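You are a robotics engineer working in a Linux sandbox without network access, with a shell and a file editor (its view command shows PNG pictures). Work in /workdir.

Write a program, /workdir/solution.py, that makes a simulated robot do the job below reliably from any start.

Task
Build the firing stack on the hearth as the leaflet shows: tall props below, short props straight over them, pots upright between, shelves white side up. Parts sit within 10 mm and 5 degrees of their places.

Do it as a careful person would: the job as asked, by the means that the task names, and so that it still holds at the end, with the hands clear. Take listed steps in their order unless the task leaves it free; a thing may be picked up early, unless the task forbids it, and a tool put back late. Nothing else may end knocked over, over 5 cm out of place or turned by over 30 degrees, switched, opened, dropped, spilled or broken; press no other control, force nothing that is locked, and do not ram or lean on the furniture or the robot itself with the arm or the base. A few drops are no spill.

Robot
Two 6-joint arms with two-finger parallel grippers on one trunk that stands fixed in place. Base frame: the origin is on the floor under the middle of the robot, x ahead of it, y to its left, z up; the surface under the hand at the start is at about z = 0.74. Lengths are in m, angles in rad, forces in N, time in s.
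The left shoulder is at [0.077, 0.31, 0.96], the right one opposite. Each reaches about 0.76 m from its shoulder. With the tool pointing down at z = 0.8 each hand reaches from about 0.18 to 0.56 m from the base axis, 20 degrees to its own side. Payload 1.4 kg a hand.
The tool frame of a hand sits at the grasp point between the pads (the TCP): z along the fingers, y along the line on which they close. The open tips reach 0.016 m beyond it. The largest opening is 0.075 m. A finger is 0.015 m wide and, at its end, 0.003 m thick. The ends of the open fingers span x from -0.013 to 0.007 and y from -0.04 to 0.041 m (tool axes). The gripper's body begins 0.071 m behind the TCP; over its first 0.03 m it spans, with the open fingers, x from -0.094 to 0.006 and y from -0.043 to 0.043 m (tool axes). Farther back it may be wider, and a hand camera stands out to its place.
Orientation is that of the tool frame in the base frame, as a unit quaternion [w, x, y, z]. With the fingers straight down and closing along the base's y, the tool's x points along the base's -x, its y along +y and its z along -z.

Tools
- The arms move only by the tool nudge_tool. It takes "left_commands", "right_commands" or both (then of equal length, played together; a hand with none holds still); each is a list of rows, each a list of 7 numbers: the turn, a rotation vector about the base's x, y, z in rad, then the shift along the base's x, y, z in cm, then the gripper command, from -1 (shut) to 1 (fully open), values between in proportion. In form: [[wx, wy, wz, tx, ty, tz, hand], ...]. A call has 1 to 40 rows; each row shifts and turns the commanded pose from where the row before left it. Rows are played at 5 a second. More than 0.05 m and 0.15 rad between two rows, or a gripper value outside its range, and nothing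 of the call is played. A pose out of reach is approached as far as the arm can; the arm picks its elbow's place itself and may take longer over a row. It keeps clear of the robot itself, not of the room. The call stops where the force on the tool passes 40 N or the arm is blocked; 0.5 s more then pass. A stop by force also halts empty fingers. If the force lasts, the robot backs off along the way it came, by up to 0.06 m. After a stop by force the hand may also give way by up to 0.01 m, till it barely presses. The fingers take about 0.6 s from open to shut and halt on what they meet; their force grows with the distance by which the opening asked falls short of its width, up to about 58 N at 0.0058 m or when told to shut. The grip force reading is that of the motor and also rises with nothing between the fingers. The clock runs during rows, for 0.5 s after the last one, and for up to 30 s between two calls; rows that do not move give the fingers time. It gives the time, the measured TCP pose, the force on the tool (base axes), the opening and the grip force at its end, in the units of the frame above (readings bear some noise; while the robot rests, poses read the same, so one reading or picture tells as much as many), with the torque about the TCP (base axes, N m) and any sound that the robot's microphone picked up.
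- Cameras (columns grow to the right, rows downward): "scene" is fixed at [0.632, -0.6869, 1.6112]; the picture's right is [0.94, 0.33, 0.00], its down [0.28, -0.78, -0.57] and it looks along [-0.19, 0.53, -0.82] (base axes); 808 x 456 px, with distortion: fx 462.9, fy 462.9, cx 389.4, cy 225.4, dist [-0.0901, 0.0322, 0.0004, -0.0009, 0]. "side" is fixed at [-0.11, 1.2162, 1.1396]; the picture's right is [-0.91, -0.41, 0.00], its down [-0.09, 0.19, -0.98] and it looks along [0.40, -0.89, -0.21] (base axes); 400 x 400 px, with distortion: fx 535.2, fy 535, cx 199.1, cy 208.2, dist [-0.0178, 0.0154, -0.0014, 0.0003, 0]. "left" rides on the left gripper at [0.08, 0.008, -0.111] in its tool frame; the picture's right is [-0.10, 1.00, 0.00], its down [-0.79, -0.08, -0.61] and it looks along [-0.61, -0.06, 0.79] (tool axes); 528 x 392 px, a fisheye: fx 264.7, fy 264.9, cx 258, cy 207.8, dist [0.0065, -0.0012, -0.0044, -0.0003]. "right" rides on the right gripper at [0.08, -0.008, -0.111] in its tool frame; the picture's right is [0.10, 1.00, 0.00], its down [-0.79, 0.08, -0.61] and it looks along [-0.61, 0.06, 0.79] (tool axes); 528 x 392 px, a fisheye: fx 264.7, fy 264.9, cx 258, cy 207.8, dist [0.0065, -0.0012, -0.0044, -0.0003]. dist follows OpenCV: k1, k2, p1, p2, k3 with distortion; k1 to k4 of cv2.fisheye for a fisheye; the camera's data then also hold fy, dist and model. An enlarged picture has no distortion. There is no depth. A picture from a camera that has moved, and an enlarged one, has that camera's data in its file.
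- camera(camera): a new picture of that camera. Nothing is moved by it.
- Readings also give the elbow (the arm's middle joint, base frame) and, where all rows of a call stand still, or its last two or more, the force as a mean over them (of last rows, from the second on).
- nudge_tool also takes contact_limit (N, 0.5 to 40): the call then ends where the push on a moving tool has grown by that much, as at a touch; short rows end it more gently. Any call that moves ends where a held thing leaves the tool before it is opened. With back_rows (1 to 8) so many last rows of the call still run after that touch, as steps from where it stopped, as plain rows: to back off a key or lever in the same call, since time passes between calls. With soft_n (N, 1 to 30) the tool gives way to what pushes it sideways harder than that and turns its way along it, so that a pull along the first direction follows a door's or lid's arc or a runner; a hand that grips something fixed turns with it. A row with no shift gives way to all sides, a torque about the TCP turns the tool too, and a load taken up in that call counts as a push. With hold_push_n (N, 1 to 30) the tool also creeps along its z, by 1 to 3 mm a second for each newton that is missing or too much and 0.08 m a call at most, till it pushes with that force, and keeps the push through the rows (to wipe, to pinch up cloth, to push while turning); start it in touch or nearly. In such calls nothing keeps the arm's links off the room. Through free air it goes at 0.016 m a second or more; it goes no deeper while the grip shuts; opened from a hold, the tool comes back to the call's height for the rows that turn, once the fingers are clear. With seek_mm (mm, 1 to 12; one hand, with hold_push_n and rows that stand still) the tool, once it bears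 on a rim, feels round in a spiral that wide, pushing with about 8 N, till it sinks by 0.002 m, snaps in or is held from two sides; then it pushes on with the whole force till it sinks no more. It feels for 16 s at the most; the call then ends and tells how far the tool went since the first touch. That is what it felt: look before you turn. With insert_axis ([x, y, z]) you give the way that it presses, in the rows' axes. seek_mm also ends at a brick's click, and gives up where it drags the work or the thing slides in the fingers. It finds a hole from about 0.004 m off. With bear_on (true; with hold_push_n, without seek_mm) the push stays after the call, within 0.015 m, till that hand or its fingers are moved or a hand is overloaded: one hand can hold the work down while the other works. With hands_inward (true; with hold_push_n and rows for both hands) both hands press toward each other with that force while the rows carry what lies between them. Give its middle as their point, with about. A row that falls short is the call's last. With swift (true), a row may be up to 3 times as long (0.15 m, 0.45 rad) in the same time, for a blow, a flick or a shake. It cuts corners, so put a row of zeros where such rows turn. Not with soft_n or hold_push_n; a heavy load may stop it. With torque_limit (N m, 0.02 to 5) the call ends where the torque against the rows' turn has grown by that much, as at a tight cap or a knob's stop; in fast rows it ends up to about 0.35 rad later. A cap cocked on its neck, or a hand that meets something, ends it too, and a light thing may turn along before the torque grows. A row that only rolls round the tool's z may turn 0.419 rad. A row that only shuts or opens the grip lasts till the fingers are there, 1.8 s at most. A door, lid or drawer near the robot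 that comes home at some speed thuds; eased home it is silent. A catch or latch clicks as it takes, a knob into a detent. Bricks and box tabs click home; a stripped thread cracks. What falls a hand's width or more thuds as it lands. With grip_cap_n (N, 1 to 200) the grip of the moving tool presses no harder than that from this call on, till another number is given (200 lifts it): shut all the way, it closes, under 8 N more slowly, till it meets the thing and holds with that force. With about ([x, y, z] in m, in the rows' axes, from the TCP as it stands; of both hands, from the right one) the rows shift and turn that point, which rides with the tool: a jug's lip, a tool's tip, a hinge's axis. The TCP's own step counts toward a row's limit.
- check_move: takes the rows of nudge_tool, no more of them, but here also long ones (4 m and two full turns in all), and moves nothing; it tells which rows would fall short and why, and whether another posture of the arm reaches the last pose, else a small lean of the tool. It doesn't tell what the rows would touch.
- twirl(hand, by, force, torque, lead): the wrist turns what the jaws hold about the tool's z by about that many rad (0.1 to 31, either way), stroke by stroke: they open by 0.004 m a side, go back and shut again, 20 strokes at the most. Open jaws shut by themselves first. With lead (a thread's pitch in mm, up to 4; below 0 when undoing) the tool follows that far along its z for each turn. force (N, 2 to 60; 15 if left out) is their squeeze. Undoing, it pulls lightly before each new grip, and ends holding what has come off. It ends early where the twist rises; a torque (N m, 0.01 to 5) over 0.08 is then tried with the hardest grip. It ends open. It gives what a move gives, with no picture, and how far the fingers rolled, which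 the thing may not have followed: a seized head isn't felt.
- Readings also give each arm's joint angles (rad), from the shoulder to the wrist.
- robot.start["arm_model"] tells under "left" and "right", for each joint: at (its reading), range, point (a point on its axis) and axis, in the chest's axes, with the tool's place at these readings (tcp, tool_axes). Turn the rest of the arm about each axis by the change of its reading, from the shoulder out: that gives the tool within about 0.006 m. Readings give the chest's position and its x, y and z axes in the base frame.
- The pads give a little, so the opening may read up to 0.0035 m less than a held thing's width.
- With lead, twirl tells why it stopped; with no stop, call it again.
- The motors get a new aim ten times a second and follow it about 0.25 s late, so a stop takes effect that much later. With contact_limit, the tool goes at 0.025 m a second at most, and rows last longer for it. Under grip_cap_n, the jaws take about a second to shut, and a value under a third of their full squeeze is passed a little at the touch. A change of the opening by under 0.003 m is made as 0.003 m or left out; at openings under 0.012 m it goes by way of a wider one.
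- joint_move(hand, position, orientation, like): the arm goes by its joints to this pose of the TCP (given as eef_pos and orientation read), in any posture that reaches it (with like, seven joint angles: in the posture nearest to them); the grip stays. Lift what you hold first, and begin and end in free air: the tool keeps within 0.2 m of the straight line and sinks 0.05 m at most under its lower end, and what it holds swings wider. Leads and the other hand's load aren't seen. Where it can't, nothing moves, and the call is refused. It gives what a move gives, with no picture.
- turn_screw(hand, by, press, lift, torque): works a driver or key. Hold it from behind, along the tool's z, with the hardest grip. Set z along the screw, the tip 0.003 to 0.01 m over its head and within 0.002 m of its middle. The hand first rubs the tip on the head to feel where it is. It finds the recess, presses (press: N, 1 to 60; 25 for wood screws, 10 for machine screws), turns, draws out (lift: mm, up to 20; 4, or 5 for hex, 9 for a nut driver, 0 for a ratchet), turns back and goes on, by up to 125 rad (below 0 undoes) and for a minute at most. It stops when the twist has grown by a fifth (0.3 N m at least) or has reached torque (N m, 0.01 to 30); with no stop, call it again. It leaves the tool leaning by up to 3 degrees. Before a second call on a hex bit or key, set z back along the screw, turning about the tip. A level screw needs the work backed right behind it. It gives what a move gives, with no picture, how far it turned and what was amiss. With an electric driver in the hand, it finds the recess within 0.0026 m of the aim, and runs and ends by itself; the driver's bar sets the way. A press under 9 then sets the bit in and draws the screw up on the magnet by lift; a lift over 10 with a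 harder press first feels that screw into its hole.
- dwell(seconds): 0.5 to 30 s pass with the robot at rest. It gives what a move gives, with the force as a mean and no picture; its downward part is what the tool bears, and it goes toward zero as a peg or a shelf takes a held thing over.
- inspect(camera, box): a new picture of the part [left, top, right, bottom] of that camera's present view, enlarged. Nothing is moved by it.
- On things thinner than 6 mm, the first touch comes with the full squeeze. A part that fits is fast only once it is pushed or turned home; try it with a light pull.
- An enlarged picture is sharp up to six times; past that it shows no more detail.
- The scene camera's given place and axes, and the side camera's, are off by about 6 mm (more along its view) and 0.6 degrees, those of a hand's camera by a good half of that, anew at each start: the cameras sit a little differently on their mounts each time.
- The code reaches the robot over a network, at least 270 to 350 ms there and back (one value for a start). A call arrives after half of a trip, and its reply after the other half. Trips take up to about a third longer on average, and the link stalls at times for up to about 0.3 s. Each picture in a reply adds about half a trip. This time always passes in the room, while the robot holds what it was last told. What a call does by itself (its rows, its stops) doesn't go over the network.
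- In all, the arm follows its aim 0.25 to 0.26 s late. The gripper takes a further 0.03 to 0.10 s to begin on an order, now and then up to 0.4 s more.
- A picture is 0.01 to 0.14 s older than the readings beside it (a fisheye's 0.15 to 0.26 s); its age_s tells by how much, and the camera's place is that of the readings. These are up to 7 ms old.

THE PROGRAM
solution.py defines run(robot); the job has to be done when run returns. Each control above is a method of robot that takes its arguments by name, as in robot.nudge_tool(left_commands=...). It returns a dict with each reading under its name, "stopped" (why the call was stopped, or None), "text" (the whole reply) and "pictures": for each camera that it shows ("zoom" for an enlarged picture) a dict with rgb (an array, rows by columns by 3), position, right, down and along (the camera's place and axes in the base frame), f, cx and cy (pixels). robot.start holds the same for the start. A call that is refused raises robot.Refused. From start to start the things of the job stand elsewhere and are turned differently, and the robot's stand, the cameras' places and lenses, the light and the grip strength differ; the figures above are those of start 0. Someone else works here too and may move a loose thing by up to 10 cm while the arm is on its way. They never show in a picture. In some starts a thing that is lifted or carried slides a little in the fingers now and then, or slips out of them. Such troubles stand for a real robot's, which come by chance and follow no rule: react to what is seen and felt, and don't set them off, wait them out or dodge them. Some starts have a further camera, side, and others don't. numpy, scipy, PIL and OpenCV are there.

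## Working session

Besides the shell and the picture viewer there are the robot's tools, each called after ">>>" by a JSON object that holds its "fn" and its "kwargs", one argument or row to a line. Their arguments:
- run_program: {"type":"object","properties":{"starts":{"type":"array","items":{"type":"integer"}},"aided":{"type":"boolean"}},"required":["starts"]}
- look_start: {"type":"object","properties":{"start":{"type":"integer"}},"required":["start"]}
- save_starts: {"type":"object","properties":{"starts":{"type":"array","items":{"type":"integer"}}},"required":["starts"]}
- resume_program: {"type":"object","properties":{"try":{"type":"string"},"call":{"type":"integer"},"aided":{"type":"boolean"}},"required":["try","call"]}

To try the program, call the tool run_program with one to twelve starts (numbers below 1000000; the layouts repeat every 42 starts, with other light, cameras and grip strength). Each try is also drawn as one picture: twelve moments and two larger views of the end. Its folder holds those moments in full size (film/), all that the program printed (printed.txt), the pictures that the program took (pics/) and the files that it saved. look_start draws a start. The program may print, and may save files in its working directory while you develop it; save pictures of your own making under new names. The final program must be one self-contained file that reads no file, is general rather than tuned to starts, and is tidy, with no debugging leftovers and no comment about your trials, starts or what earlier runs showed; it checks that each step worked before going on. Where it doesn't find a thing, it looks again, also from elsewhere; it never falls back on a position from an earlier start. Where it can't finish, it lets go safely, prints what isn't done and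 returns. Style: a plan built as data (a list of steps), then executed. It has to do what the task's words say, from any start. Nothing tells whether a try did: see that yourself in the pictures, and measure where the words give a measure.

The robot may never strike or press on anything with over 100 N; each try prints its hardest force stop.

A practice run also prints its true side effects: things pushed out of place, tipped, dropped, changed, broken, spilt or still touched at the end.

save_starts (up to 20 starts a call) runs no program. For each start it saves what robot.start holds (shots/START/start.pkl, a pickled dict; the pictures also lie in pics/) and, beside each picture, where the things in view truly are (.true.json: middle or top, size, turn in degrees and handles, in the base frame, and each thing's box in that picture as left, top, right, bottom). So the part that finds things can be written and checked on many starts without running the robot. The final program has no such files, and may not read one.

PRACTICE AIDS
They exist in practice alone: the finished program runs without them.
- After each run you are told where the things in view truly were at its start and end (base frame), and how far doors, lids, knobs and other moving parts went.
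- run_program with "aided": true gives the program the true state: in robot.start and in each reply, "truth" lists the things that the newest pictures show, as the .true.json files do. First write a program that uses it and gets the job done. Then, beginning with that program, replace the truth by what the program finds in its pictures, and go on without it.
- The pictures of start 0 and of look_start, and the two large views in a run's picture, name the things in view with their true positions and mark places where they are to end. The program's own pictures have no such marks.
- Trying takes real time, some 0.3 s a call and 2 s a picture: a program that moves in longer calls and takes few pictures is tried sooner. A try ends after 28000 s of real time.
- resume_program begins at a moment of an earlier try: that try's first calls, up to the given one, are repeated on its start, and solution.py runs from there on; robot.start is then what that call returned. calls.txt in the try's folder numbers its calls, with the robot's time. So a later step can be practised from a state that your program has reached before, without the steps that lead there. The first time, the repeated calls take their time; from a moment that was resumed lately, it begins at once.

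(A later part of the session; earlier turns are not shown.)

>>> {"fn": "run_program", "kwargs": {
  "starts": [56,60,61,65,66,67],
  "aided": true
}}

```text
start 56: the program ran to its end; ended at 868 s after 435 calls; force stops 0; side effects: none; picture: runs/029_start56/film.png
truly, at the start (base frame, m): tall kiln prop middle [0.413, 0.107, 0.777], turned -88.0 degrees; raw blue beaker middle [0.411, 0.039, 0.77], turned -129.0 degrees; tall kiln prop middle [0.462, 0.249, 0.777], turned -96.0 degrees; raw blue beaker middle [0.4, -0.362, 0.77], turned -104.0 degrees; tall kiln prop middle [0.455, 0.311, 0.777], turned 33.0 degrees; raw blue beaker middle [0.435, -0.475, 0.77], turned -87.0 degrees; kiln shelf middle [0.601, 0.18, 0.759], turned -65.0 degrees; short kiln prop middle [0.38, 0.18, 0.762], turned -117.0 degrees; raw pink bowl middle [0.373, 0.474, 0.756], turned 179.0 degrees; short kiln prop middle [0.396, -0.082, 0.762], turned 137.0 degrees; raw pink bowl middle [0.657, 0.38, 0.756], turned 27.0 degrees; short kiln prop middle [0.403, -0.133, 0.762], turned 129.0 degrees; raw pink bowl middle [0.671, -0.47, 0.756], turned -104.0 degrees; kiln shelf middle [0.57, -0.23, 0.759], turned -107.0 degrees; raw green vase middle [0.521, -0.405, 0.771], turned -134.0 degrees; cone pack middle [0.49, 0.422, 0.765], turned -32.0 degrees
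truly, at the end (base frame, m): tall kiln prop middle [0.513, -0.048, 0.817], turned -129.0 degrees; raw blue beaker middle [0.568, 0.047, 0.81], turned -130.0 degrees; tall kiln prop middle [0.512, 0.047, 0.817], turned -117.0 degrees; raw blue beaker middle [0.485, 0.0, 0.81], turned -4.0 degrees; tall kiln prop middle [0.593, -0.001, 0.817], turned 3.0 degrees; raw blue beaker middle [0.566, -0.046, 0.81], turned -38.0 degrees; kiln shelf middle [0.601, 0.18, 0.759], turned -65.0 degrees; short kiln prop middle [0.511, 0.047, 0.887], turned -128.0 degrees; raw pink bowl middle [0.569, 0.045, 0.881], turned 130.0 degrees; short kiln prop middle [0.595, 0.001, 0.887], turned 157.0 degrees; raw pink bowl middle [0.657, 0.38, 0.756], turned 27.0 degrees; short kiln prop middle [0.513, -0.047, 0.887], turned 128.0 degrees; raw pink bowl middle [0.653, -0.447, 0.76], turned -103.0 degrees; kiln shelf middle [0.54, 0.002, 0.86], turned -87.0 degrees; raw green vase middle [0.521, -0.405, 0.771], turned -134.0 degrees; cone pack middle [0.49, 0.422, 0.765], turned -32.0 degrees
END calls 435 pics 120 filled 11 cpu 143

start 60: the program ran to its end; ended at 1458 s after 697 calls; force stops 0; side effects: none; picture: runs/029_start60/film.png
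truly, at the start (base frame, m): tall kiln prop middle [0.333, 0.105, 0.777], turned -1.0 degrees; raw blue beaker middle [0.271, 0.078, 0.77], turned -159.0 degrees; tall kiln prop middle [0.325, 0.253, 0.777], turned 10.0 degrees; raw blue beaker middle [0.4, -0.342, 0.77], turned 141.0 degrees; tall kiln prop middle [0.314, 0.334, 0.777], turned 26.0 degrees; raw blue beaker middle [0.342, -0.211, 0.77], turned -95.0 degrees; kiln shelf middle [0.492, 0.243, 0.759], turned -107.0 degrees; short kiln prop middle [0.316, 0.179, 0.762], turned 125.0 degrees; raw pink bowl middle [0.618, 0.458, 0.756], turned 141.0 degrees; short kiln prop middle [0.306, -0.013, 0.762], turned -119.0 degrees; raw pink bowl middle [0.643, 0.347, 0.756], turned 148.0 degrees; short kiln prop middle [0.4, -0.184, 0.762], turned -75.0 degrees; raw pink bowl middle [0.377, -0.12, 0.756], turned -136.0 degrees; kiln shelf middle [0.532, -0.148, 0.759], turned -82.0 degrees; raw green vase middle [0.511, -0.398, 0.771], turned 104.0 degrees; cone pack middle [0.448, 0.528, 0.765], turned 6.0 degrees
truly, at the end (base frame, m): tall kiln prop middle [0.413, 0.097, 0.817], turned -1.0 degrees; raw blue beaker middle [0.469, 0.096, 0.81], turned -118.0 degrees; tall kiln prop middle [0.493, 0.051, 0.817], turned 20.0 degrees; raw blue beaker middle [0.466, 0.004, 0.81], turned 170.0 degrees; tall kiln prop middle [0.412, 0.003, 0.817], turned -54.0 degrees; raw blue beaker middle [0.385, 0.051, 0.81], turned -25.0 degrees; kiln shelf middle [0.439, 0.049, 0.86], turned -127.0 degrees; short kiln prop middle [0.413, 0.096, 0.887], turned 138.0 degrees; raw pink bowl middle [0.466, 0.096, 0.881], turned 102.0 degrees; short kiln prop middle [0.493, 0.051, 0.887], turned -88.0 degrees; raw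 pink bowl middle [0.384, 0.05, 0.881], turned -25.0 degrees; short kiln prop middle [0.412, 0.002, 0.887], turned -54.0 degrees; raw pink bowl middle [0.467, 0.004, 0.881], turned -146.0 degrees; kiln shelf middle [0.439, 0.049, 0.915], turned -72.0 degrees; raw green vase middle [0.438, -0.005, 0.951], turned 159.0 degrees; cone pack middle [0.44, 0.103, 0.945], turned 0.0 degrees
END calls 697 pics 196 filled 16 cpu 332

start 61: the program ran to its end; ended at 1313 s after 654 calls; force stops 0; side effects: none; picture: runs/029_start61/film.png
truly, at the start (base frame, m): tall kiln prop middle [0.382, 0.133, 0.777], turned -83.0 degrees; raw blue beaker middle [0.363, 0.039, 0.77], turned -72.0 degrees; tall kiln prop middle [0.424, 0.227, 0.777], turned -70.0 degrees; raw blue beaker middle [0.384, -0.223, 0.77], turned 0.0 degrees; tall kiln prop middle [0.358, 0.288, 0.777], turned -72.0 degrees; raw blue beaker middle [0.719, -0.248, 0.77], turned 155.0 degrees; kiln shelf middle [0.567, 0.248, 0.759], turned -65.0 degrees; short kiln prop middle [0.338, 0.184, 0.762], turned -56.0 degrees; raw pink bowl middle [0.513, 0.5, 0.756], turned -49.0 degrees; short kiln prop middle [0.434, -0.066, 0.762], turned -94.0 degrees; raw pink bowl middle [0.532, 0.414, 0.756], turned -164.0 degrees; short kiln prop middle [0.417, -0.141, 0.762], turned 68.0 degrees; raw pink bowl middle [0.63, 0.052, 0.756], turned 160.0 degrees; kiln shelf middle [0.546, -0.203, 0.759], turned -102.0 degrees; raw green vase middle [0.47, -0.44, 0.771], turned -16.0 degrees; cone pack middle [0.367, 0.418, 0.765], turned 90.0 degrees
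truly, at the end (base frame, m): tall kiln prop middle [0.544, 0.049, 0.817], turned -72.0 degrees; raw blue beaker middle [0.517, 0.098, 0.81], turned -102.0 degrees; tall kiln prop middle [0.462, 0.097, 0.817], turned -89.0 degrees; raw blue beaker middle [0.517, 0.004, 0.81], turned 1.0 degrees; tall kiln prop middle [0.462, 0.003, 0.817], turned -112.0 degrees; raw blue beaker middle [0.436, 0.049, 0.81], turned 145.0 degrees; kiln shelf middle [0.488, 0.05, 0.86], turned -85.0 degrees; short kiln prop middle [0.464, 0.095, 0.887], turned -65.0 degrees; raw pink bowl middle [0.435, 0.051, 0.881], turned -160.0 degrees; short kiln prop middle [0.463, 0.004, 0.887], turned -113.0 degrees; raw pink bowl middle [0.517, 0.096, 0.881], turned 157.0 degrees; short kiln prop middle [0.544, 0.051, 0.887], turned 89.0 degrees; raw pink bowl middle [0.517, 0.003, 0.881], turned 74.0 degrees; kiln shelf middle [0.489, 0.05, 0.915], turned -92.0 degrees; raw green vase middle [0.489, -0.003, 0.951], turned 57.0 degrees; cone pack middle [0.488, 0.103, 0.945], turned 0.0 degrees
END calls 654 pics 181 filled 16 cpu 182

start 65: the program ran to its end; ended at 1285 s after 649 calls; force stops 0; side effects: none; picture: runs/029_start65/film.png
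truly, at the start (base frame, m): tall kiln prop middle [0.273, -0.005, 0.777], turned -140.0 degrees; raw blue beaker middle [0.441, -0.487, 0.77], turned -51.0 degrees; tall kiln prop middle [0.31, 0.069, 0.777], turned -83.0 degrees; raw blue beaker middle [0.342, -0.396, 0.77], turned 49.0 degrees; tall kiln prop middle [0.335, 0.21, 0.777], turned -54.0 degrees; raw blue beaker middle [0.435, -0.413, 0.77], turned -106.0 degrees; kiln shelf middle [0.483, 0.113, 0.759], turned -80.0 degrees; short kiln prop middle [0.222, 0.027, 0.762], turned -100.0 degrees; raw pink bowl middle [0.512, 0.367, 0.756], turned 47.0 degrees; short kiln prop middle [0.308, -0.144, 0.762], turned -145.0 degrees; raw pink bowl middle [0.287, 0.302, 0.756], turned 89.0 degrees; short kiln prop middle [0.258, -0.155, 0.762], turned 99.0 degrees; raw pink bowl middle [0.341, -0.538, 0.756], turned -65.0 degrees; kiln shelf middle [0.462, -0.225, 0.759], turned -99.0 degrees; raw green vase middle [0.248, -0.278, 0.771], turned -5.0 degrees; cone pack middle [0.495, 0.294, 0.765], turned -97.0 degrees
truly, at the end (base frame, m): tall kiln prop middle [0.363, -0.003, 0.817], turned -160.0 degrees; raw blue beaker middle [0.337, -0.049, 0.81], turned 59.0 degrees; tall kiln prop middle [0.443, -0.05, 0.817], turned -73.0 degrees; raw blue beaker middle [0.418, -0.001, 0.81], turned 49.0 degrees; tall kiln prop middle [0.362, -0.097, 0.817], turned -74.0 degrees; raw blue beaker middle [0.418, -0.097, 0.81], turned -26.0 degrees; kiln shelf middle [0.387, -0.051, 0.915], turned -100.0 degrees; short kiln prop middle [0.363, -0.099, 0.887], turned -119.0 degrees; raw pink bowl middle [0.416, -0.003, 0.881], turned -48.0 degrees; short kiln prop middle [0.444, -0.053, 0.887], turned -165.0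 degrees; raw pink bowl middle [0.335, -0.05, 0.881], turned -40.0 degrees; short kiln prop middle [0.362, -0.002, 0.887], turned 140.0 degrees; raw pink bowl middle [0.416, -0.097, 0.881], turned -172.0 degrees; kiln shelf middle [0.389, -0.051, 0.86], turned -68.0 degrees; raw green vase middle [0.39, -0.105, 0.951], turned -45.0 degrees; cone pack middle [0.39, 0.004, 0.945], turned 0.0 degrees
END calls 649 pics 186 filled 16 cpu 148

start 66: the program ran to its end; ended at 1208 s after 625 calls; force stops 0; side effects: none; picture: runs/029_start66/film.png
truly, at the start (base frame, m): tall kiln prop middle [0.386, 0.175, 0.777], turned 113.0 degrees; raw blue beaker middle [0.302, -0.232, 0.77], turned 37.0 degrees; tall kiln prop middle [0.289, 0.137, 0.777], turned 16.0 degrees; raw blue beaker middle [0.403, -0.42, 0.77], turned 64.0 degrees; tall kiln prop middle [0.385, 0.261, 0.777], turned -158.0 degrees; raw blue beaker middle [0.285, -0.331, 0.77], turned 134.0 degrees; kiln shelf middle [0.535, 0.236, 0.759], turned -87.0 degrees; short kiln prop middle [0.321, 0.248, 0.762], turned -127.0 degrees; raw pink bowl middle [0.261, 0.439, 0.756], turned 0.0 degrees; short kiln prop middle [0.284, -0.058, 0.762], turned -102.0 degrees; raw pink bowl middle [0.365, 0.386, 0.756], turned 36.0 degrees; short kiln prop middle [0.323, -0.111, 0.762], turned 9.0 degrees; raw pink bowl middle [0.55, -0.354, 0.756], turned 59.0 degrees; kiln shelf middle [0.45, -0.199, 0.759], turned -86.0 degrees; raw green vase middle [0.355, -0.342, 0.771], turned -88.0 degrees; cone pack middle [0.618, 0.419, 0.765], turned 6.0 degrees
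truly, at the end (base frame, m): tall kiln prop middle [0.494, 0.05, 0.817], turned 143.0 degrees; raw blue beaker middle [0.468, 0.097, 0.81], turned 87.0 degrees; tall kiln prop middle [0.413, 0.097, 0.817], turned 47.0 degrees; raw blue beaker middle [0.468, 0.003, 0.81], turned 115.0 degrees; tall kiln prop middle [0.413, 0.003, 0.817], turned 173.0 degrees; raw blue beaker middle [0.385, 0.051, 0.81], turned -75.0 degrees; kiln shelf middle [0.438, 0.048, 0.86], turned -103.0 degrees; short kiln prop middle [0.412, 0.096, 0.887], turned -137.0 degrees; raw pink bowl middle [0.385, 0.05, 0.881], turned -152.0 degrees; short kiln prop middle [0.494, 0.051, 0.887], turned -70.0 degrees; raw pink bowl middle [0.467, 0.096, 0.881], turned -14.0 degrees; short kiln prop middle [0.412, 0.002, 0.887], turned 10.0 degrees; raw pink bowl middle [0.468, 0.003, 0.881], turned 80.0 degrees; kiln shelf middle [0.438, 0.049, 0.915], turned -65.0 degrees; raw green vase middle [0.44, -0.003, 0.951], turned -47.0 degrees; cone pack middle [0.44, 0.102, 0.945], turned 0.0 degrees
END calls 625 pics 175 filled 16 cpu 170

start 67: the program ran to its end; ended at 1105 s after 558 calls; force stops 0; side effects: none; picture: runs/029_start67/film.png
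truly, at the start (base frame, m): tall kiln prop middle [0.34, 0.121, 0.777], turned 124.0 degrees; raw blue beaker middle [0.365, -0.226, 0.77], turned 98.0 degrees; tall kiln prop middle [0.367, 0.334, 0.777], turned 38.0 degrees; raw blue beaker middle [0.489, -0.404, 0.77], turned 107.0 degrees; tall kiln prop middle [0.396, 0.428, 0.777], turned -65.0 degrees; raw blue beaker middle [0.45, -0.264, 0.77], turned -177.0 degrees; kiln shelf middle [0.524, 0.296, 0.759], turned -87.0 degrees; short kiln prop middle [0.384, 0.23, 0.762], turned -133.0 degrees; raw pink bowl middle [0.416, 0.556, 0.756], turned 71.0 degrees; short kiln prop middle [0.396, -0.014, 0.762], turned 164.0 degrees; raw pink bowl middle [0.666, 0.454, 0.756], turned 119.0 degrees; short kiln prop middle [0.331, 0.064, 0.762], turned -95.0 degrees; raw pink bowl middle [0.526, -0.224, 0.756], turned 33.0 degrees; kiln shelf middle [0.579, -0.071, 0.759], turned -81.0 degrees; raw green vase middle [0.338, -0.312, 0.771], turned -121.0 degrees; cone pack middle [0.544, 0.489, 0.765], turned 21.0 degrees
truly, at the end (base frame, m): tall kiln prop middle [0.462, 0.147, 0.817], turned 124.0 degrees; raw blue beaker middle [0.518, 0.147, 0.81], turned 149.0 degrees; tall kiln prop middle [0.462, 0.053, 0.817], turned -2.0 degrees; raw blue beaker middle [0.436, 0.102, 0.81], turned 107.0 degrees; tall kiln prop middle [0.543, 0.1, 0.817], turned -105.0 degrees; raw blue beaker middle [0.516, 0.054, 0.81], turned -157.0 degrees; kiln shelf middle [0.489, 0.099, 0.86], turned -106.0 degrees; short kiln prop middle [0.463, 0.052, 0.887], turned -174.0 degrees; raw pink bowl middle [0.434, 0.1, 0.881], turned -49.0 degrees; short kiln prop middle [0.542, 0.101, 0.887], turned 173.0 degrees; raw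 pink bowl middle [0.518, 0.147, 0.881], turned 79.0 degrees; short kiln prop middle [0.463, 0.148, 0.887], turned -54.0 degrees; raw pink bowl middle [0.518, 0.055, 0.881], turned 34.0 degrees; kiln shelf middle [0.489, 0.101, 0.915], turned -60.0 degrees; raw green vase middle [0.49, 0.047, 0.951], turned -61.0 degrees; cone pack middle [0.489, 0.153, 0.945], turned 0.0 degrees
END calls 558 pics 164 filled 16 cpu 134
```

```bash
cd /workdir; python3 dev/sum.py 029 | grep -v "FOUND cpu [0-9]*$\|SEARCH\|GAUGE" | uniq -c | cut -c6-200
```

```text
 1 == 029_start56
 1   > FORCED DROP row 9
 1   > set a bowl at 60 degrees, 85 mm over the hearth: the bowl is not in the left hand
 1   > FOUND cpu 85 ('bowl', [400.0, 468.0, 756.0], 'err[ 1.1 -0.8  0. ] tilt 0.0/0', '')
 1   > FORCED DROP row 9
 1   > set a bowl at 300 degrees, 85 mm over the hearth: the bowl is not in the right hand
 1   > FOUND cpu 108 ('bowl', [650.0, -451.0, 759.0], 'err[-0.4  0.8 -1.5] tilt 58.9/62', '')
 1    TAKE bowl right pitch 29/-32 tilt 59/0 cost 2.4 at [ 663.8 -454.4  750.3] cpu 109
 1   > set a bowl at 300 degrees, 85 mm over the hearth: no free way for the arm
 1    TAKE bowl right pitch 29/-32 tilt 59/0 cost 7.4 at [ 663.8 -454.4  750.3] cpu 111
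 1   > set a bowl at 300 degrees, 85 mm over the hearth: no free way for the arm
 1    TAKE bowl right pitch 29/-32 tilt 59/0 cost 12.4 at [ 663.8 -454.4  750.3] cpu 114
 1   > set a bowl at 300 degrees, 85 mm over the hearth: no free way for the arm
 1    TAKE bowl right pitch 29/-32 tilt 59/0 cost 17.4 at [ 663.8 -454.4  750.3] cpu 117
 1   > set a bowl at 300 degrees, 85 mm over the hearth: no free way for the arm
 1    TAKE bowl right pitch 29/-32 tilt 59/0 cost 22.4 at [ 663.8 -454.4  750.3] cpu 120
 1   > set a bowl at 300 degrees, 85 mm over the hearth: no free way for the arm
 1    TAKE bowl right pitch 29/-32 tilt 59/0 cost 27.4 at [ 663.8 -454.4  750.3] cpu 124
 1   > set a bowl at 300 degrees, 85 mm over the hearth: no free way for the arm
 1    TAKE bowl right pitch 29/-32 tilt 59/0 cost 32.4 at [ 663.8 -454.4  750.3] cpu 127
 1   > set a bowl at 300 degrees, 85 mm over the hearth: no free way for the arm
 1    TAKE bowl right pitch 29/-32 tilt 59/0 cost 37.4 at [ 663.8 -454.4  750.3] cpu 131
 1   > set a bowl at 300 degrees, 85 mm over the hearth: no free way for the arm
 1    TAKE bowl right pitch 29/-32 tilt 59/0 cost 42.4 at [ 663.8 -454.4  750.3] cpu 135
 1   > set a bowl at 300 degrees, 85 mm over the hearth: no free way for the arm
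 1    TAKE bowl right pitch 29/-32 tilt 59/0 cost 47.4 at [ 663.8 -454.4  750.3] cpu 139
 1   > set a bowl at 300 degrees, 85 mm over the hearth: no free way for the arm
 1    TAKE bowl right pitch 29/-32 tilt 59/0 cost 52.4 at [ 663.8 -454.4  750.3] cpu 143
 1   > set a bowl at 300 degrees, 85 mm over the hearth: no free way for the arm
 1   > Not done:
 1    END calls 435 pics 120 filled 11 cpu 143 worst 3.5
 1 == 029_start60
 1      beaker right load slid [ 1.5  1.8 -4.6  0.7 -0.4  0.1] err[-0.   0.8  0.2] tilt 0.4/0
 1   > FORCED DROP row 9
 1   > set a bowl at 60 degrees, 85 mm over the hearth: the bowl is not in the left hand
 1   > FOUND cpu 86 ('bowl', [610.0, 258.0, 754.0], '', '')
 1    TAKE bowl left pitch 48/-44 tilt 178/86 cost 4.8 at [610.5 257.9 769.8] cpu 89
 1   > set a bowl at 60 degrees, 85 mm over the hearth: the bowl is not in the left hand
 1   > FOUND cpu 104 ('bowl', [605.0, 293.0, 754.0], 'err[ 0.2 -0.9 -2.1] tilt 178.3/180', '')
 1    TAKE bowl left pitch 48/-44 tilt 178/86 cost 4.8 at [605.2 292.8 769.8] cpu 107
 1   > FORGET bowl [288.8 254.4 762.6] err[ -0.1 -31.4   6.6] tilt 86.0/0
 1   > set a bowl at 60 degrees, 85 mm over the hearth: a bowl is not where it was
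 1   > FOUND cpu 123 ('bowl', [289.0, 285.0, 756.0], 'err[ 0.1 -1.2  0. ] tilt 0.0/0', '')
 1   > FORCED DROP row 9
 1   > set a cone pack at 90 degrees, 140 mm over the hearth: the cone pack is not in the left hand
 1   > FOUND cpu 162 ('cone pack', [453.0, 509.0, 765.0], 'err[ 0.1 -0.6  0. ] tilt 0.0/0 yaw 5/5.0', '')
 1   > FORGET vase [ 512.8 -399.8  771. ] err[-75.4  11.9   0. ] tilt 0.0/0
 1   > set a vase at 270 degrees, 140 mm over the hearth: the vase is not seen where it should be
 1   > FOUND cpu 229 ('vase', [592.0, -410.0, 769.0], 'err[ 3.9  0.9 -2. ] tilt 4.5/0', '')
 1    TAKE vase right pitch 33/33 tilt 4/0 cost 0.7 at [ 591.9 -412.6  738.1] cpu 229
 1   > FORCED DROP row 7
 1   > set a vase at 270 degrees, 140 mm over the hearth: the vase is not in the right hand
 1   > FOUND cpu 328 ('vase', [592.0, -412.0, 768.0], 'err[ 3.6 -0.  -2.6] tilt 5.1/0', '')
 1    TAKE vase right pitch 33/33 tilt 5/0 cost 0.7 at [ 591.5 -414.9  737.5] cpu 329
 1    END calls 697 pics 196 filled 16 cpu 332 worst 2.3
 1 == 029_start61
 1   > FORGET tall prop [420.1 -42.8 777.5] err[  38.5 -173.8    0.5] tilt 0.0/0
 1   > FOUND cpu 65 ('vase', [473.0, -438.0, 772.0], 'err[0.9 3.8 1.3] tilt 2.6/0', '')
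 1    TAKE bowl left pitch 37/37 tilt 0/0 cost 2.2 -> bench [339.  -71.5 740. ]
 1   > FORCED DROP row 10
 1   > bring forward what the stack would hem in: the bowl is not in the left hand
 1   > FOUND cpu 85 ('bowl', [594.0, -33.0, 756.0], 'err[-0.2  0.4  0. ] tilt 0.0/0', '')
 1    TAKE bowl left pitch 37/37 tilt 0/0 cost 3.2 -> bench [339.  -71.5 740. ]
 1   > FORCED DROP row 9
 1   > bring forward what the stack would hem in: the bowl is not in the left hand
 1   > FOUND cpu 105 ('bowl', [563.0, -76.0, 756.0], 'err[-0.6  0.7  0. ] tilt 0.0/0', '')
 1    TAKE vase right pitch 18/20 tilt 3/0 cost 0.9 at [ 473.5 -435.2  741.3] cpu 107
 1   > FORCED DROP row 8
 1   > set a bowl at 60 degrees, 85 mm over the hearth: the bowl is not in the left hand
 1   > FOUND cpu 161 ('bowl', [514.0, 490.0, 756.0], 'err[-0.4 -1.1  0. ] tilt 0.0/0', '')
 1    END calls 654 pics 181 filled 16 cpu 182 worst 2.3
 1 == 029_start65
 1    TAKE short prop right pitch 28/28 tilt 0/0 cost 1.8 -> bench [238.  125.1 740. ]
 1   > FORCED DROP row 9
 1   > set a bowl at 60 degrees, 85 mm over the hearth: the bowl is not in the left hand
 1   > FOUND cpu 87 ('bowl', [513.0, 339.0, 756.0], 'err[-1.1 -0.5  0. ] tilt 0.0/0', '')
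 1   > FORCED DROP row 10
 1   > set a bowl at 300 degrees, 85 mm over the hearth: the bowl is not in the right hand
 1   > FOUND cpu 108 ('bowl', [271.0, -443.0, 760.0], 'err[1.9 2.9 0.3] tilt 58.2/59', '')
 1    TAKE bowl right pitch -23/38 tilt 58/0 cost 0.4 at [ 262.4 -454.2  751.9] cpu 110
 1   > FORCED DROP row 7
 1   > set a bowl at 300 degrees, 85 mm over the hearth: the bowl is not in the right hand
 1   > FOUND cpu 129 ('bowl', [383.0, -332.0, 756.0], 'err[0.8 1.5 0. ] tilt 0.0/0', '')
 1    END calls 649 pics 186 filled 16 cpu 148 worst 2.5
 1 == 029_start66
 1   > FORGET bowl [355.9 381.8 756. ] err[-59.3 -69.6   0. ] tilt 0.0/0
 1   > set a bowl at 60 degrees, 85 mm over the hearth: a bowl is not where it was
 1   > FOUND cpu 86 ('bowl', [414.0, 452.0, 756.0], 'err[-0.6 -0.5  0. ] tilt 0.0/0', '')
 1      bowl left load slid [ 0.2 -0.5  0.2  0.3  0.   0. ] err[ 0.7  0.2 -4. ] tilt 0.5/5
 1      bowl left load slid [ 0.1 -2.   4.1 -6.4 -0.7 -0.1] err[ 0.3 -0.6  0.8] tilt 6.8/6
 1   > FORCED DROP row 7
 1   > set a cone pack at 90 degrees, 140 mm over the hearth: the cone pack is not in the left hand
 1   > FOUND cpu 122 ('cone pack', [610.0, 415.0, 765.0], 'err[ 0.7 -1.2  0. ] tilt 0.0/0 yaw 5/5.0', '')
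 1   > FORCED DROP row 7
 1   > set a cone pack at 90 degrees, 140 mm over the hearth: the cone pack is not in the left hand
 1   > FOUND cpu 142 ('cone pack', [603.0, 413.0, 765.0], 'err[ 1.5 -1.8  0. ] tilt 0.0/0 yaw 4/5.0', '')
 1   > FORCED DROP row 7
 1   > set a cone pack at 90 degrees, 140 mm over the hearth: the cone pack is not in the left hand
 1   > FOUND cpu 162 ('cone pack', [600.0, 415.0, 765.0], 'err[ 1.3 -2.2  0. ] tilt 0.0/0 yaw 8/9.0', '')
 1    END calls 625 pics 175 filled 16 cpu 170 worst 2.7
 1 == 029_start67
 1   > FORCED DROP row 7
 1   > set a bowl at 300 degrees, 85 mm over the hearth: the bowl is not in the right hand
 1   > FOUND cpu 92 ('bowl', [532.0, -219.0, 756.0], 'err[-0.2  1.3  0. ] tilt 0.0/0', '')
 1   > FORCED DROP row 8
 1   > set a cone pack at 90 degrees, 140 mm over the hearth: the cone pack is not in the left hand
 1   > FOUND cpu 127 ('cone pack', [552.0, 485.0, 765.0], 'err[ 2.2 -1.4  0. ] tilt 0.0/0 yaw -6/-6.0', '')
 1    END calls 558 pics 164 filled 16 cpu 134 worst 2.4
```

```bash
cd /workdir; cat src/h_job.py
```

```text
# ----------------------------------------------------------------------------------------- the job

@dataclass(frozen=True)
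class Place:
    """A place in the stack: the kind that goes there, its bearing on the circle, and the height of its foot."""
    kind: str
    bearing: float | None   # degrees from the ring at the back; None for the middle
    level: float            # above the hearth's top

    def pose(self, hearth):
        spot = polar(0 if self.bearing is None else CIRCLE, (self.bearing or 0) * DEG, HEARTH_HEIGHT + self.level)
        return hearth.pose @ frame(spot)

    def __str__(self):
        where = "in the middle" if self.bearing is None else f"at {self.bearing} degrees"
        return f"a {self.kind} {where}, {self.level / MM:.0f} mm over the hearth"


def firing_stack():
    """The leaflet's places in its order; within a layer, those at the back come first."""
    places, level = [], 0.0
    for prop, ware in (("tall prop", "beaker"), ("short prop", "bowl")):
        places += [Place(prop, bearing, level) for bearing in (0, 120, 240)]
        places += [Place(ware, bearing, level) for bearing in (60, 300, 180)]
        level += SHAPES[prop].height
        places.append(Place("shelf", None, level))
        level += SHAPES["shelf"].height
    return places + [Place("cone pack", 90, level), Place("vase", 270, level)]


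STACK = firing_stack()
IN_PLACE, SQUARE = 6.5 * MM, 4 * DEG    # the task's 10 mm and 5 degrees, less what the measuring may be off by
SQUEEZE = {"shelf": 45, "tall prop": 25, "short prop": 25, "cone pack": 15, "beaker": 12, "bowl": 12, "vase": 12}
# Points to look at on each arm's side, from the hearth's middle, with the heading from which to do so.
SURVEY = ((-0.03, 0.02, 0), (0.1, 0.1, 0.6), (-0.14, 0.2, -0.3), (0.15, 0.3, 0), (0.05, 0.45, 0), (-0.1, 0.48, 0),
          (-0.18, 0.36, 0))


class Job:
    def __init__(self, robot):
        self.arms = [Arm(robot, hand) for hand in HANDS]
        self.bench = Bench()
        self.last_arm = self.arms[0]
        self.dice = np.random.default_rng(0)        # so that no search looks from the same places twice

    # ---- the state of the stack

    def occupant(self, place):
        for part in self.bench.of_kind(place.kind):
            miss = difference(part.pose, place.pose(self.bench.hearth))
            if part.stands and norm(miss[:3]) < IN_PLACE and (is_round(part.kind) or abs(miss[5]) < SQUARE):
                return part
        return None

    def top_level(self):
        return max((place.level for place in STACK if self.occupant(place)), default=0.0)

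    def is_filled(self, place):
        return place.level < self.top_level() or self.occupant(place) is not None

    def over_hearth(self, part):
        return norm(part.middle[:2] - self.bench.hearth.position[:2]) < self.bench.hearth.shape.radius

    def loose(self, kind=None):
        """The parts that are neither in their places nor built over."""
        placed, top = [self.occupant(place) for place in STACK], TABLE + HEARTH_HEIGHT + self.top_level()
        return [part for part in self.bench.parts if kind in (None, part.kind) and part not in placed
                and not (self.over_hearth(part) and part.middle[2] < top)]

    # ---- getting about

    def surroundings(self, **options):
        return [Obstacles(self.bench, arm, **options) for arm in self.arms]

    def travel(self, arm, goal, opening=0.0):
        """Bring the tool to a pose, or as near above it as is clear; the other arm makes way first."""
        for other in self.arms:
            if other is not arm:
                self.park(other)
        self.last_arm = arm
        arm.follow(Obstacles(self.bench, arm).route(goal, arm.width if arm.held else max(arm.opening, opening)))

    def park(self, arm):
        rest = resting(arm.hand)
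        if np.abs(arm.joints - rest).max() > 0.1:
            arm.follow(Obstacles(self.bench, arm).route(arm.tool_at(rest), arm.opening))

    # ---- looking

    def look(self, arm):
        """Take a picture where the arm is, and check the map against it."""
        view, missed = arm.view(), len(self.bench.missed)
        support = self.bench.register(view, arm)
        if len(self.bench.missed) > missed:
            raise Trouble(f"a {self.bench.missed[-1].kind} is not where it was")
        return view, support

    def confirm(self, arm, part):
        if not borne_out(self.look(arm)[1], [part], 0.35):
            self.bench.forget(part)
            raise Trouble(f"the {part.kind} is not seen where it should be")

    def view_of(self, arm, point, heading=0.0, pitch=12 * DEG, distance=0.33):
        """Go and take a picture of a point from about that side, slant and distance."""
        bearing = np.arctan2(*(point - shoulder_of(arm.hand))[1::-1]) + self.dice.normal(0, 0.1)
        choices = np.array(list(itertools.product(np.arange(-1.2, 1.21, 0.2), np.arange(0, 0.8, 0.12),
                                                  (0.25, 0.29, 0.33, 0.38, 0.46))))
        axes = tool_axes(bearing + choices[:, 0], choices[:, 1])
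        sight_lines = choices[:, 2:] * (axes @ unit(np.array([-0.25, 0, 1])))
        poses = frame(point - sight_lines - axes @ arm.mount[:3, 3], axes)
        joints = arm.joints_for(poses)
        cost = np.square((choices - (heading, pitch, distance)) / (0.5, 0.3, 0.07)).sum(1)
        gaps = Obstacles(self.bench, arm).gap(joints, FULL_OPENING, TABLE + 0.09)
        cost[(room(joints) < 0.06) | (gaps < 0.035)] = np.inf
        if np.isinf(cost.min()):
            return None
        self.travel(arm, poses[cost.argmin()])
        return arm.view()

    def views_round(self, arm, point, headings, distance=0.27):
        """Pictures of the topmost surface at a point from several sides, fitted to the map."""
        views, point = [], np.r_[point[:2], self.bench.floor_at(point[None])]
        for heading in headings:
            view = self.view_of(arm, point, heading, self.dice.uniform(0, 0.4), distance)
            if view:
                self.bench.register(view, arm)
                views.append(view)
        return views

    def search(self):
        """Look for the lacking parts, in any stance: first round where they were last, then all over the bench."""
        bench = self.bench
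        points = [part.middle for part in bench.missed[:3]]
        tour = lattice((-0.09, 0.13), (-0.5, 0.5), 0.2) + bench.hearth.position
        for point in points + sorted(tour, key=lambda spot: norm(spot - points[0]) if points else spot[1]):
            if not bench.lacking():
                break
            arm = self.last_arm if abs(point[1]) < 0.08 else self.arms[int(point[1] < 0)]
            views = self.views_round(arm, point, (-0.9, 0, 0.9))
            for first in views if len(views) > 1 else ():
                bench.discover([first] + [view for view in views if view is not first], LEANING, point)
        bench.missed = []

    # ---- choosing

    def handiest(self, place):
        """The loose part to use for this place, with regard to the other open places of its layer."""
        parts = self.loose(place.kind)
        places = [place] + [other for other in STACK if (other.kind, other.level) == (place.kind, place.level)
                            and other != place and not self.is_filled(other)][:len(parts) - 1]
        takes = [Handlings(self.surroundings(but=[part]), place.kind, part.pose, True).least for part in parts]
        leaves = [Handlings(self.surroundings(), place.kind, p.pose(self.bench.hearth), False).least for p in places]
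        costs = np.array([[min((take + leave).min(), take.min() + leave.min() + DETOUR) for leave in leaves]
                          for take in takes])
        costs[:, 1:] = np.minimum(costs[:, 1:], 20)
        orders = itertools.permutations(range(len(parts)), len(places))
        return parts[min(orders, key=lambda order: costs[order, range(len(places))].sum())[0]]

    def setting_aside(self, part, later=None):
        """The best transfer of a part to a free spot on the bench, from which it can later go to its place."""
        now, transfer = self.surroundings(but=[part]), None
        if not is_upset(part):
            place = min((place for place in STACK if place.kind == part.kind), key=self.is_filled)
            leave = Handlings(self.surroundings(but=self.loose()), part.kind, place.pose(self.bench.hearth), False)
            transfer = stopover(self.bench, part, leave, now, later or now)
        if not (transfer or part.stands or part.kind == "shelf"):
            transfer = righting(self.bench, part, now)
        return transfer

    def unblocking(self, part):
        """A transfer that takes away a neighbour which keeps the fingers from this part, if there is one."""
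        grasps = (TURNING_GRASPS if is_upset(part) else GRASPS)[part.kind]
        nearest = sorted(self.loose(), key=lambda other: norm(other.middle - part.middle))
        for count in range(1, min(len(nearest), 5) + 1):
            take = Handlings(self.surroundings(but=nearest[:count]), part.kind, part.pose, True, grasps)
            if np.isfinite(take.least.min()):
                return self.setting_aside(nearest[count - 1]) if count > 1 else None
        return None

    def transfer_for(self, part, place):
        """The next transfer for a part: straight to this place if it belongs there, else by way of the bench."""
        direct = None
        if part.kind == place.kind and not is_upset(part):
            around = self.surroundings(but=[part])
            take = Handlings(around, part.kind, part.pose, True)
            leave = Handlings(around, part.kind, place.pose(self.bench.hearth), False)
            direct = Transfer(part, take, leave)
            if direct.cost < take.least.min() + leave.least.min() + DETOUR:
                return direct
            direct.cost -= 1
        return cheapest([direct, self.setting_aside(part)]) or self.unblocking(part)

    def choose(self, place):
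        """The transfer to make next for this place.  Parts that have fallen or stand on something come first."""
        if any(tilt_of(shelf.pose) > np.pi / 2 for shelf in self.loose("shelf")):
            raise Hopeless("a shelf has fallen white side down and cannot be turned over")
        strays = [part for part in self.loose() if not part.stands or part.position[2] > TABLE + BATTEN + 5 * MM]
        for part in sorted(strays, key=lambda stray: -stray.middle[2]):
            transfer = self.transfer_for(part, place)
            if transfer:
                return transfer
        if any(self.over_hearth(part) for part in strays):
            raise Trouble("a stray part could not be taken off the stack")
        if not self.loose(place.kind):
            raise Hopeless(f"no further {place.kind} was found")
        part = self.handiest(place)
        transfer = self.transfer_for(part, place)
        if not transfer:
            self.bench.forget(part)
            raise Trouble(f"no way was found to grasp the {place.kind}")
        return transfer

    def hemmed_in(self):
        """A transfer that brings forward a part which the growing stack would put out of reach, if there is one."""
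        for kind in list(dict.fromkeys(place.kind for place in STACK if not self.is_filled(place)))[1:]:
            index = max(i for i, place in enumerate(STACK) if place.kind == kind)
            top = TABLE + HEARTH_HEIGHT + max(place.level + SHAPES[place.kind].height for place in STACK[:index])
            gone = [part for part in self.loose() if all(place.kind != part.kind for place in STACK[index:])]
            for part in self.loose(kind) if kind != "shelf" else ():
                later = self.surroundings(but=gone + [part], stack_top=top)
                now, then = (Handlings(around, kind, part.pose, True).least.min()
                             for around in (self.surroundings(but=[part]), later))
                if then > max(DETOUR, now + 1.5) and (transfer := self.setting_aside(part, later)):
                    return transfer
        return None

    # ---- taking and setting down

    def take(self, transfer):
        arm, part, hold = transfer.arm, transfer.part, transfer.hold
        self.travel(arm, part.pose @ hold, transfer.opening)
        arm.open(transfer.opening)
        part.cov = part.cov + part.leeway(1 * MM, 1 * DEG)
        self.confirm(arm, part)
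        arm.settle(level_with(part.pose @ hold, arm.tool), 2.5 * MM, 0.02)
        clear = part.corners[:, 2].max() + 25 * MM
        if arm.tool[2, 3] > clear + 15 * MM:
            arm.glide(shifted(part.pose @ hold, (clear - (part.pose @ hold)[2, 3]) * UP), 0.012)
            self.confirm(arm, part)
        arm.settle(level_with(part.pose @ hold, arm.tool), 1.5 * MM, 0.02)
        arm.lower(part.pose @ hold)
        self.look(arm)
        if norm(difference(part.pose @ hold, arm.tool)[:3]) > 7 * MM:
            arm.relax()
            self.bench.forget(part)
            raise Trouble(f"the fingers were held up on their way round the {part.kind}")
        arm.settle(part.pose @ hold, 1.5 * MM, 1 * MM)
        self.bench.things.remove(part)
        arm.in_hand = inverse(arm.tool) @ part.pose
        arm.shut(part, SQUEEZE[part.kind])
        if abs(arm.width + 2 * MM - transfer.grasp.width) > 5 * MM:
            width = arm.width
            self.bench.missed.append(part)
            arm.open(transfer.opening)
            raise Trouble(f"the fingers closed to {width / MM:.0f} mm on the {part.kind}")
        # The pads centre the part and square it up; only its place along them and its swing stay as they were met.
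        met = difference(inverse(part.pose @ hold) @ arm.tool, np.eye(4)) * (1, 0, 1, 0, 1, 0)
        arm.in_hand = inverse(transfer.grasp.pose @ nudged(np.eye(4), met))

    def check_load(self, arm):
        """Look at the part in the hand and at what lies below it.  Returns how far it has slid and swung."""
        view, _ = self.look(arm)
        before, tool = arm.held.pose, view.pose @ inverse(arm.mount)
        track_load(arm.enlarge(view, arm.held), self.bench.things, arm.held, tool)
        arm.in_hand = inverse(tool) @ arm.held.pose
        return difference(arm.held.pose, before)

    def put(self, arm, end):
        """Set the held part down in that pose, feeling for its support, and check that it stays there."""
        part, foot = arm.held, carry(end, arm.held.shape.corners)[:, 2].min()

        def tool_for(height, aside=0.0):
            tool = end @ inverse(arm.in_hand)
            return shifted(tool, height * UP + aside * np.cross(tool[:3, 1], UP))

        def watch_load():
            slide = self.check_load(arm)
            if norm(slide[:3]) > 5 * MM or norm(slide[3:]) > 5 * DEG:
                if np.isinf(Obstacles(self.bench, arm).strain(tool_for(0), arm.width + 8 * MM, foot, 0.03)):
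                    raise Trouble(f"the {part.kind} has slid too far in the fingers to be set down there")

        self.travel(arm, tool_for(0))
        watch_load()
        if arm.tool[2, 3] < tool_for(10 * MM)[2, 3]:
            arm.glide(level_with(arm.tool, tool_for(12 * MM)))
        arm.settle(level_with(tool_for(0), arm.tool), 2 * MM, 0.02)
        arm.glide(tool_for(12 * MM), 0.012)
        for aside in (0, 3 * MM, -3 * MM):
            watch_load()
            arm.settle(tool_for(12 * MM, aside), 1.2 * MM, 5 * MM)
            arm.lower(tool_for(-5 * MM if foot < TABLE + MM else 0, aside))
            arm.relax()
            height = arm.tool[2, 3] - tool_for(0)[2, 3]
            if height < (8 * MM if foot < TABLE + MM or aside < 0 else 3.6 * MM):
                break
            arm.glide(shifted(arm.tool, 14 * MM * UP))
        else:
            arm.bumps.append(tool_for(0))
            raise Trouble(f"something keeps the {part.kind} from going down")
        part.pose = level_with(frame((arm.tool @ arm.in_hand)[:3, 3], end[:3, :3]), end)
        part.cov = part.leeway(2 * MM, 3 * DEG)
        self.bench.things.append(part)
        arm.open(arm.width + FINGER_ROOM)
        arm.glide(shifted(arm.tool, np.clip(0.93 - foot, 0.04, 0.06) * UP))
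        self.confirm(arm, part)

    def move(self, transfer):
        try:
            self.take(transfer)
        except Trouble:
            transfer.arm.bumps.append(transfer.part.pose @ transfer.hold)
            raise
        self.put(transfer.arm, transfer.end)

    def recover(self):
        """After any trouble: empty the hands, and find again what is missing from the map."""
        for arm in self.arms:
            if arm.lost:
                part, arm.lost = arm.lost, None
                floor = min(self.bench.floor_at(part.middle[None])[0], part.position[2])
                part.pose = upright(np.r_[part.middle[:2], floor], yaw_of(part.pose))
                self.bench.missed.insert(0, part)
            if arm.held:
                self.put(arm, unloading(self.bench, arm))
        if self.bench.missed:
            self.search()

    def let_go(self):
        """Lower whatever is still held on to what lies below it, open the fingers and take the arms away."""
        for arm in self.arms:
            if arm.held:
                with suppress(Trouble):
                    lowest = carry(arm.tool @ arm.in_hand, arm.held.shape.corners)[:, 2].min()
                    arm.lower(shifted(arm.tool, (TABLE - lowest) * UP))
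                    arm.relax()
                with suppress(Trouble):
                    arm.open(arm.width + FINGER_ROOM)
                    arm.glide(shifted(arm.tool, 0.08 * UP))
        with suppress(Trouble):
            self.clear()

    # ---- the steps

    def find_hearth(self):
        """Find the hearth.  One picture leaves its bearing in doubt; further ones from other sides settle it."""
        for x, arm in itertools.product((0.46, 0.55, 0.38), self.arms):
            side = side_of(arm.hand)
            view = self.view_of(arm, np.array([x, 0.03 * side, TABLE]), 0.4 * side, distance=0.38)
            if view and self.bench.find_hearth(view, arm):
                arm.doubt = arm.doubt + spread(*ERROR_OF_NEW_MAP)
                self.bench.register(view, arm)
                self.views_round(arm, self.bench.hearth.position, (0.8, -0.8, 0), 0.35)
                self.bench.hearth.pose = arm.straighten() @ self.bench.hearth.pose
                return

    def find_leaflet(self):
        """Unless the survey has shown it, look for the leaflet behind the hearth, so as to keep clear of it."""
        for y, arm in itertools.product((0.05, 0.2), self.arms):
            if not self.bench.of_kind("leaflet"):
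                point = self.bench.hearth.position + (0.2, y * side_of(arm.hand), 0)
                view = self.view_of(arm, point, pitch=35 * DEG, distance=0.42)
                if view and self.bench.register(view, arm):
                    self.bench.find_leaflet(view)

    def survey(self):
        """Find all the parts, and let both arms learn where they are."""
        bench, views = self.bench, []
        for arm, (x, y, heading) in itertools.product(self.arms, SURVEY):
            side = side_of(arm.hand)
            view = self.view_of(arm, bench.hearth.position + (x, side * y, 0), side * heading)
            if view:
                arm.measure_fingers(view)
                if bench.register(view, arm):
                    views.insert(0, view)
                    if not bench.of_kind("leaflet"):
                        bench.find_leaflet(view)
                    bench.discover(views)
        if not views:
            raise Trouble("no picture could be matched to the hearth")
        bench.adjust(views)
        for first in views:
            bench.discover([first] + [view for view in views if view is not first])
        bench.missed = []
        self.search()
        bench.battens = [shelf.position for shelf in bench.of_kind("shelf")]

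    def make_room(self):
        for _ in range(4):
            transfer = self.hemmed_in()
            if not transfer:
                break
            self.move(transfer)

    def fill(self, place):
        for _ in range(3):
            if not self.is_filled(place) and not self.loose(place.kind):
                self.search()
        if not self.is_filled(place):
            self.move(self.choose(place))

    def inspect(self):
        """Look over the stack from two sides; a part of its top layer that is not plainly seen is sought anew."""
        layer = [self.occupant(place) for place in STACK if place.level == self.top_level() and self.occupant(place)]
        views = self.views_round(self.last_arm, self.bench.hearth.position, (-0.7, 0.7))
        for part in layer:
            pose = part.pose
            if not any(borne_out(fit([view], self.bench.things, [part], [2])[0], [part], 0.45)
                       for view in views if part in self.bench.things):
                self.bench.forget(part)
            part.pose = pose

    def clear(self):
        for arm in self.arms:
            self.park(arm)


@dataclass
class Step:
    name: str
    do: Callable
    holds: Callable = lambda: True      # whether what the step is to bring about is the case
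    attempts: int = 0


MOST_ATTEMPTS = 12


def build_plan(job):
    plan = [Step("find the hearth", job.find_hearth, lambda: job.bench.hearth is not None),
            Step("find the parts", job.survey),
            Step("find the leaflet", job.find_leaflet)]
    for kind, layer in itertools.groupby(STACK, key=lambda place: place.kind):
        if kind == "shelf":
            plan.append(Step("look over what the shelf is to cover", job.inspect))
        plan.append(Step("bring forward what the stack would hem in", job.make_room))
        plan += [Step(f"set {place}", partial(job.fill, place), partial(job.is_filled, place)) for place in layer]
    return plan + [Step("look over the finished stack", job.inspect), Step("take the hands clear", job.clear)]


def execute(plan, job):
    """Work through the plan, going back to any step that no longer holds.  Returns the steps that are not done."""
    index = 0
    while index < len(plan) and plan[index].attempts < MOST_ATTEMPTS:
        plan[index].attempts += 1
        try:
            job.recover()
            index = next((i for i in range(index) if not plan[i].holds()), index)
            plan[index].do()
            index += plan[index].holds()
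        except Exception as trouble:
            print(f"{plan[index].name}: {trouble}")
            if isinstance(trouble, Hopeless):
                break
    return plan[index:]


def run(robot):
    job = Job(robot)
    left = execute(build_plan(job), job)
    if left:
        job.let_go()
        print("Not done:", *(step.name for step in left), sep="\n  ")
    else:
        print("The firing stack is built.")
```

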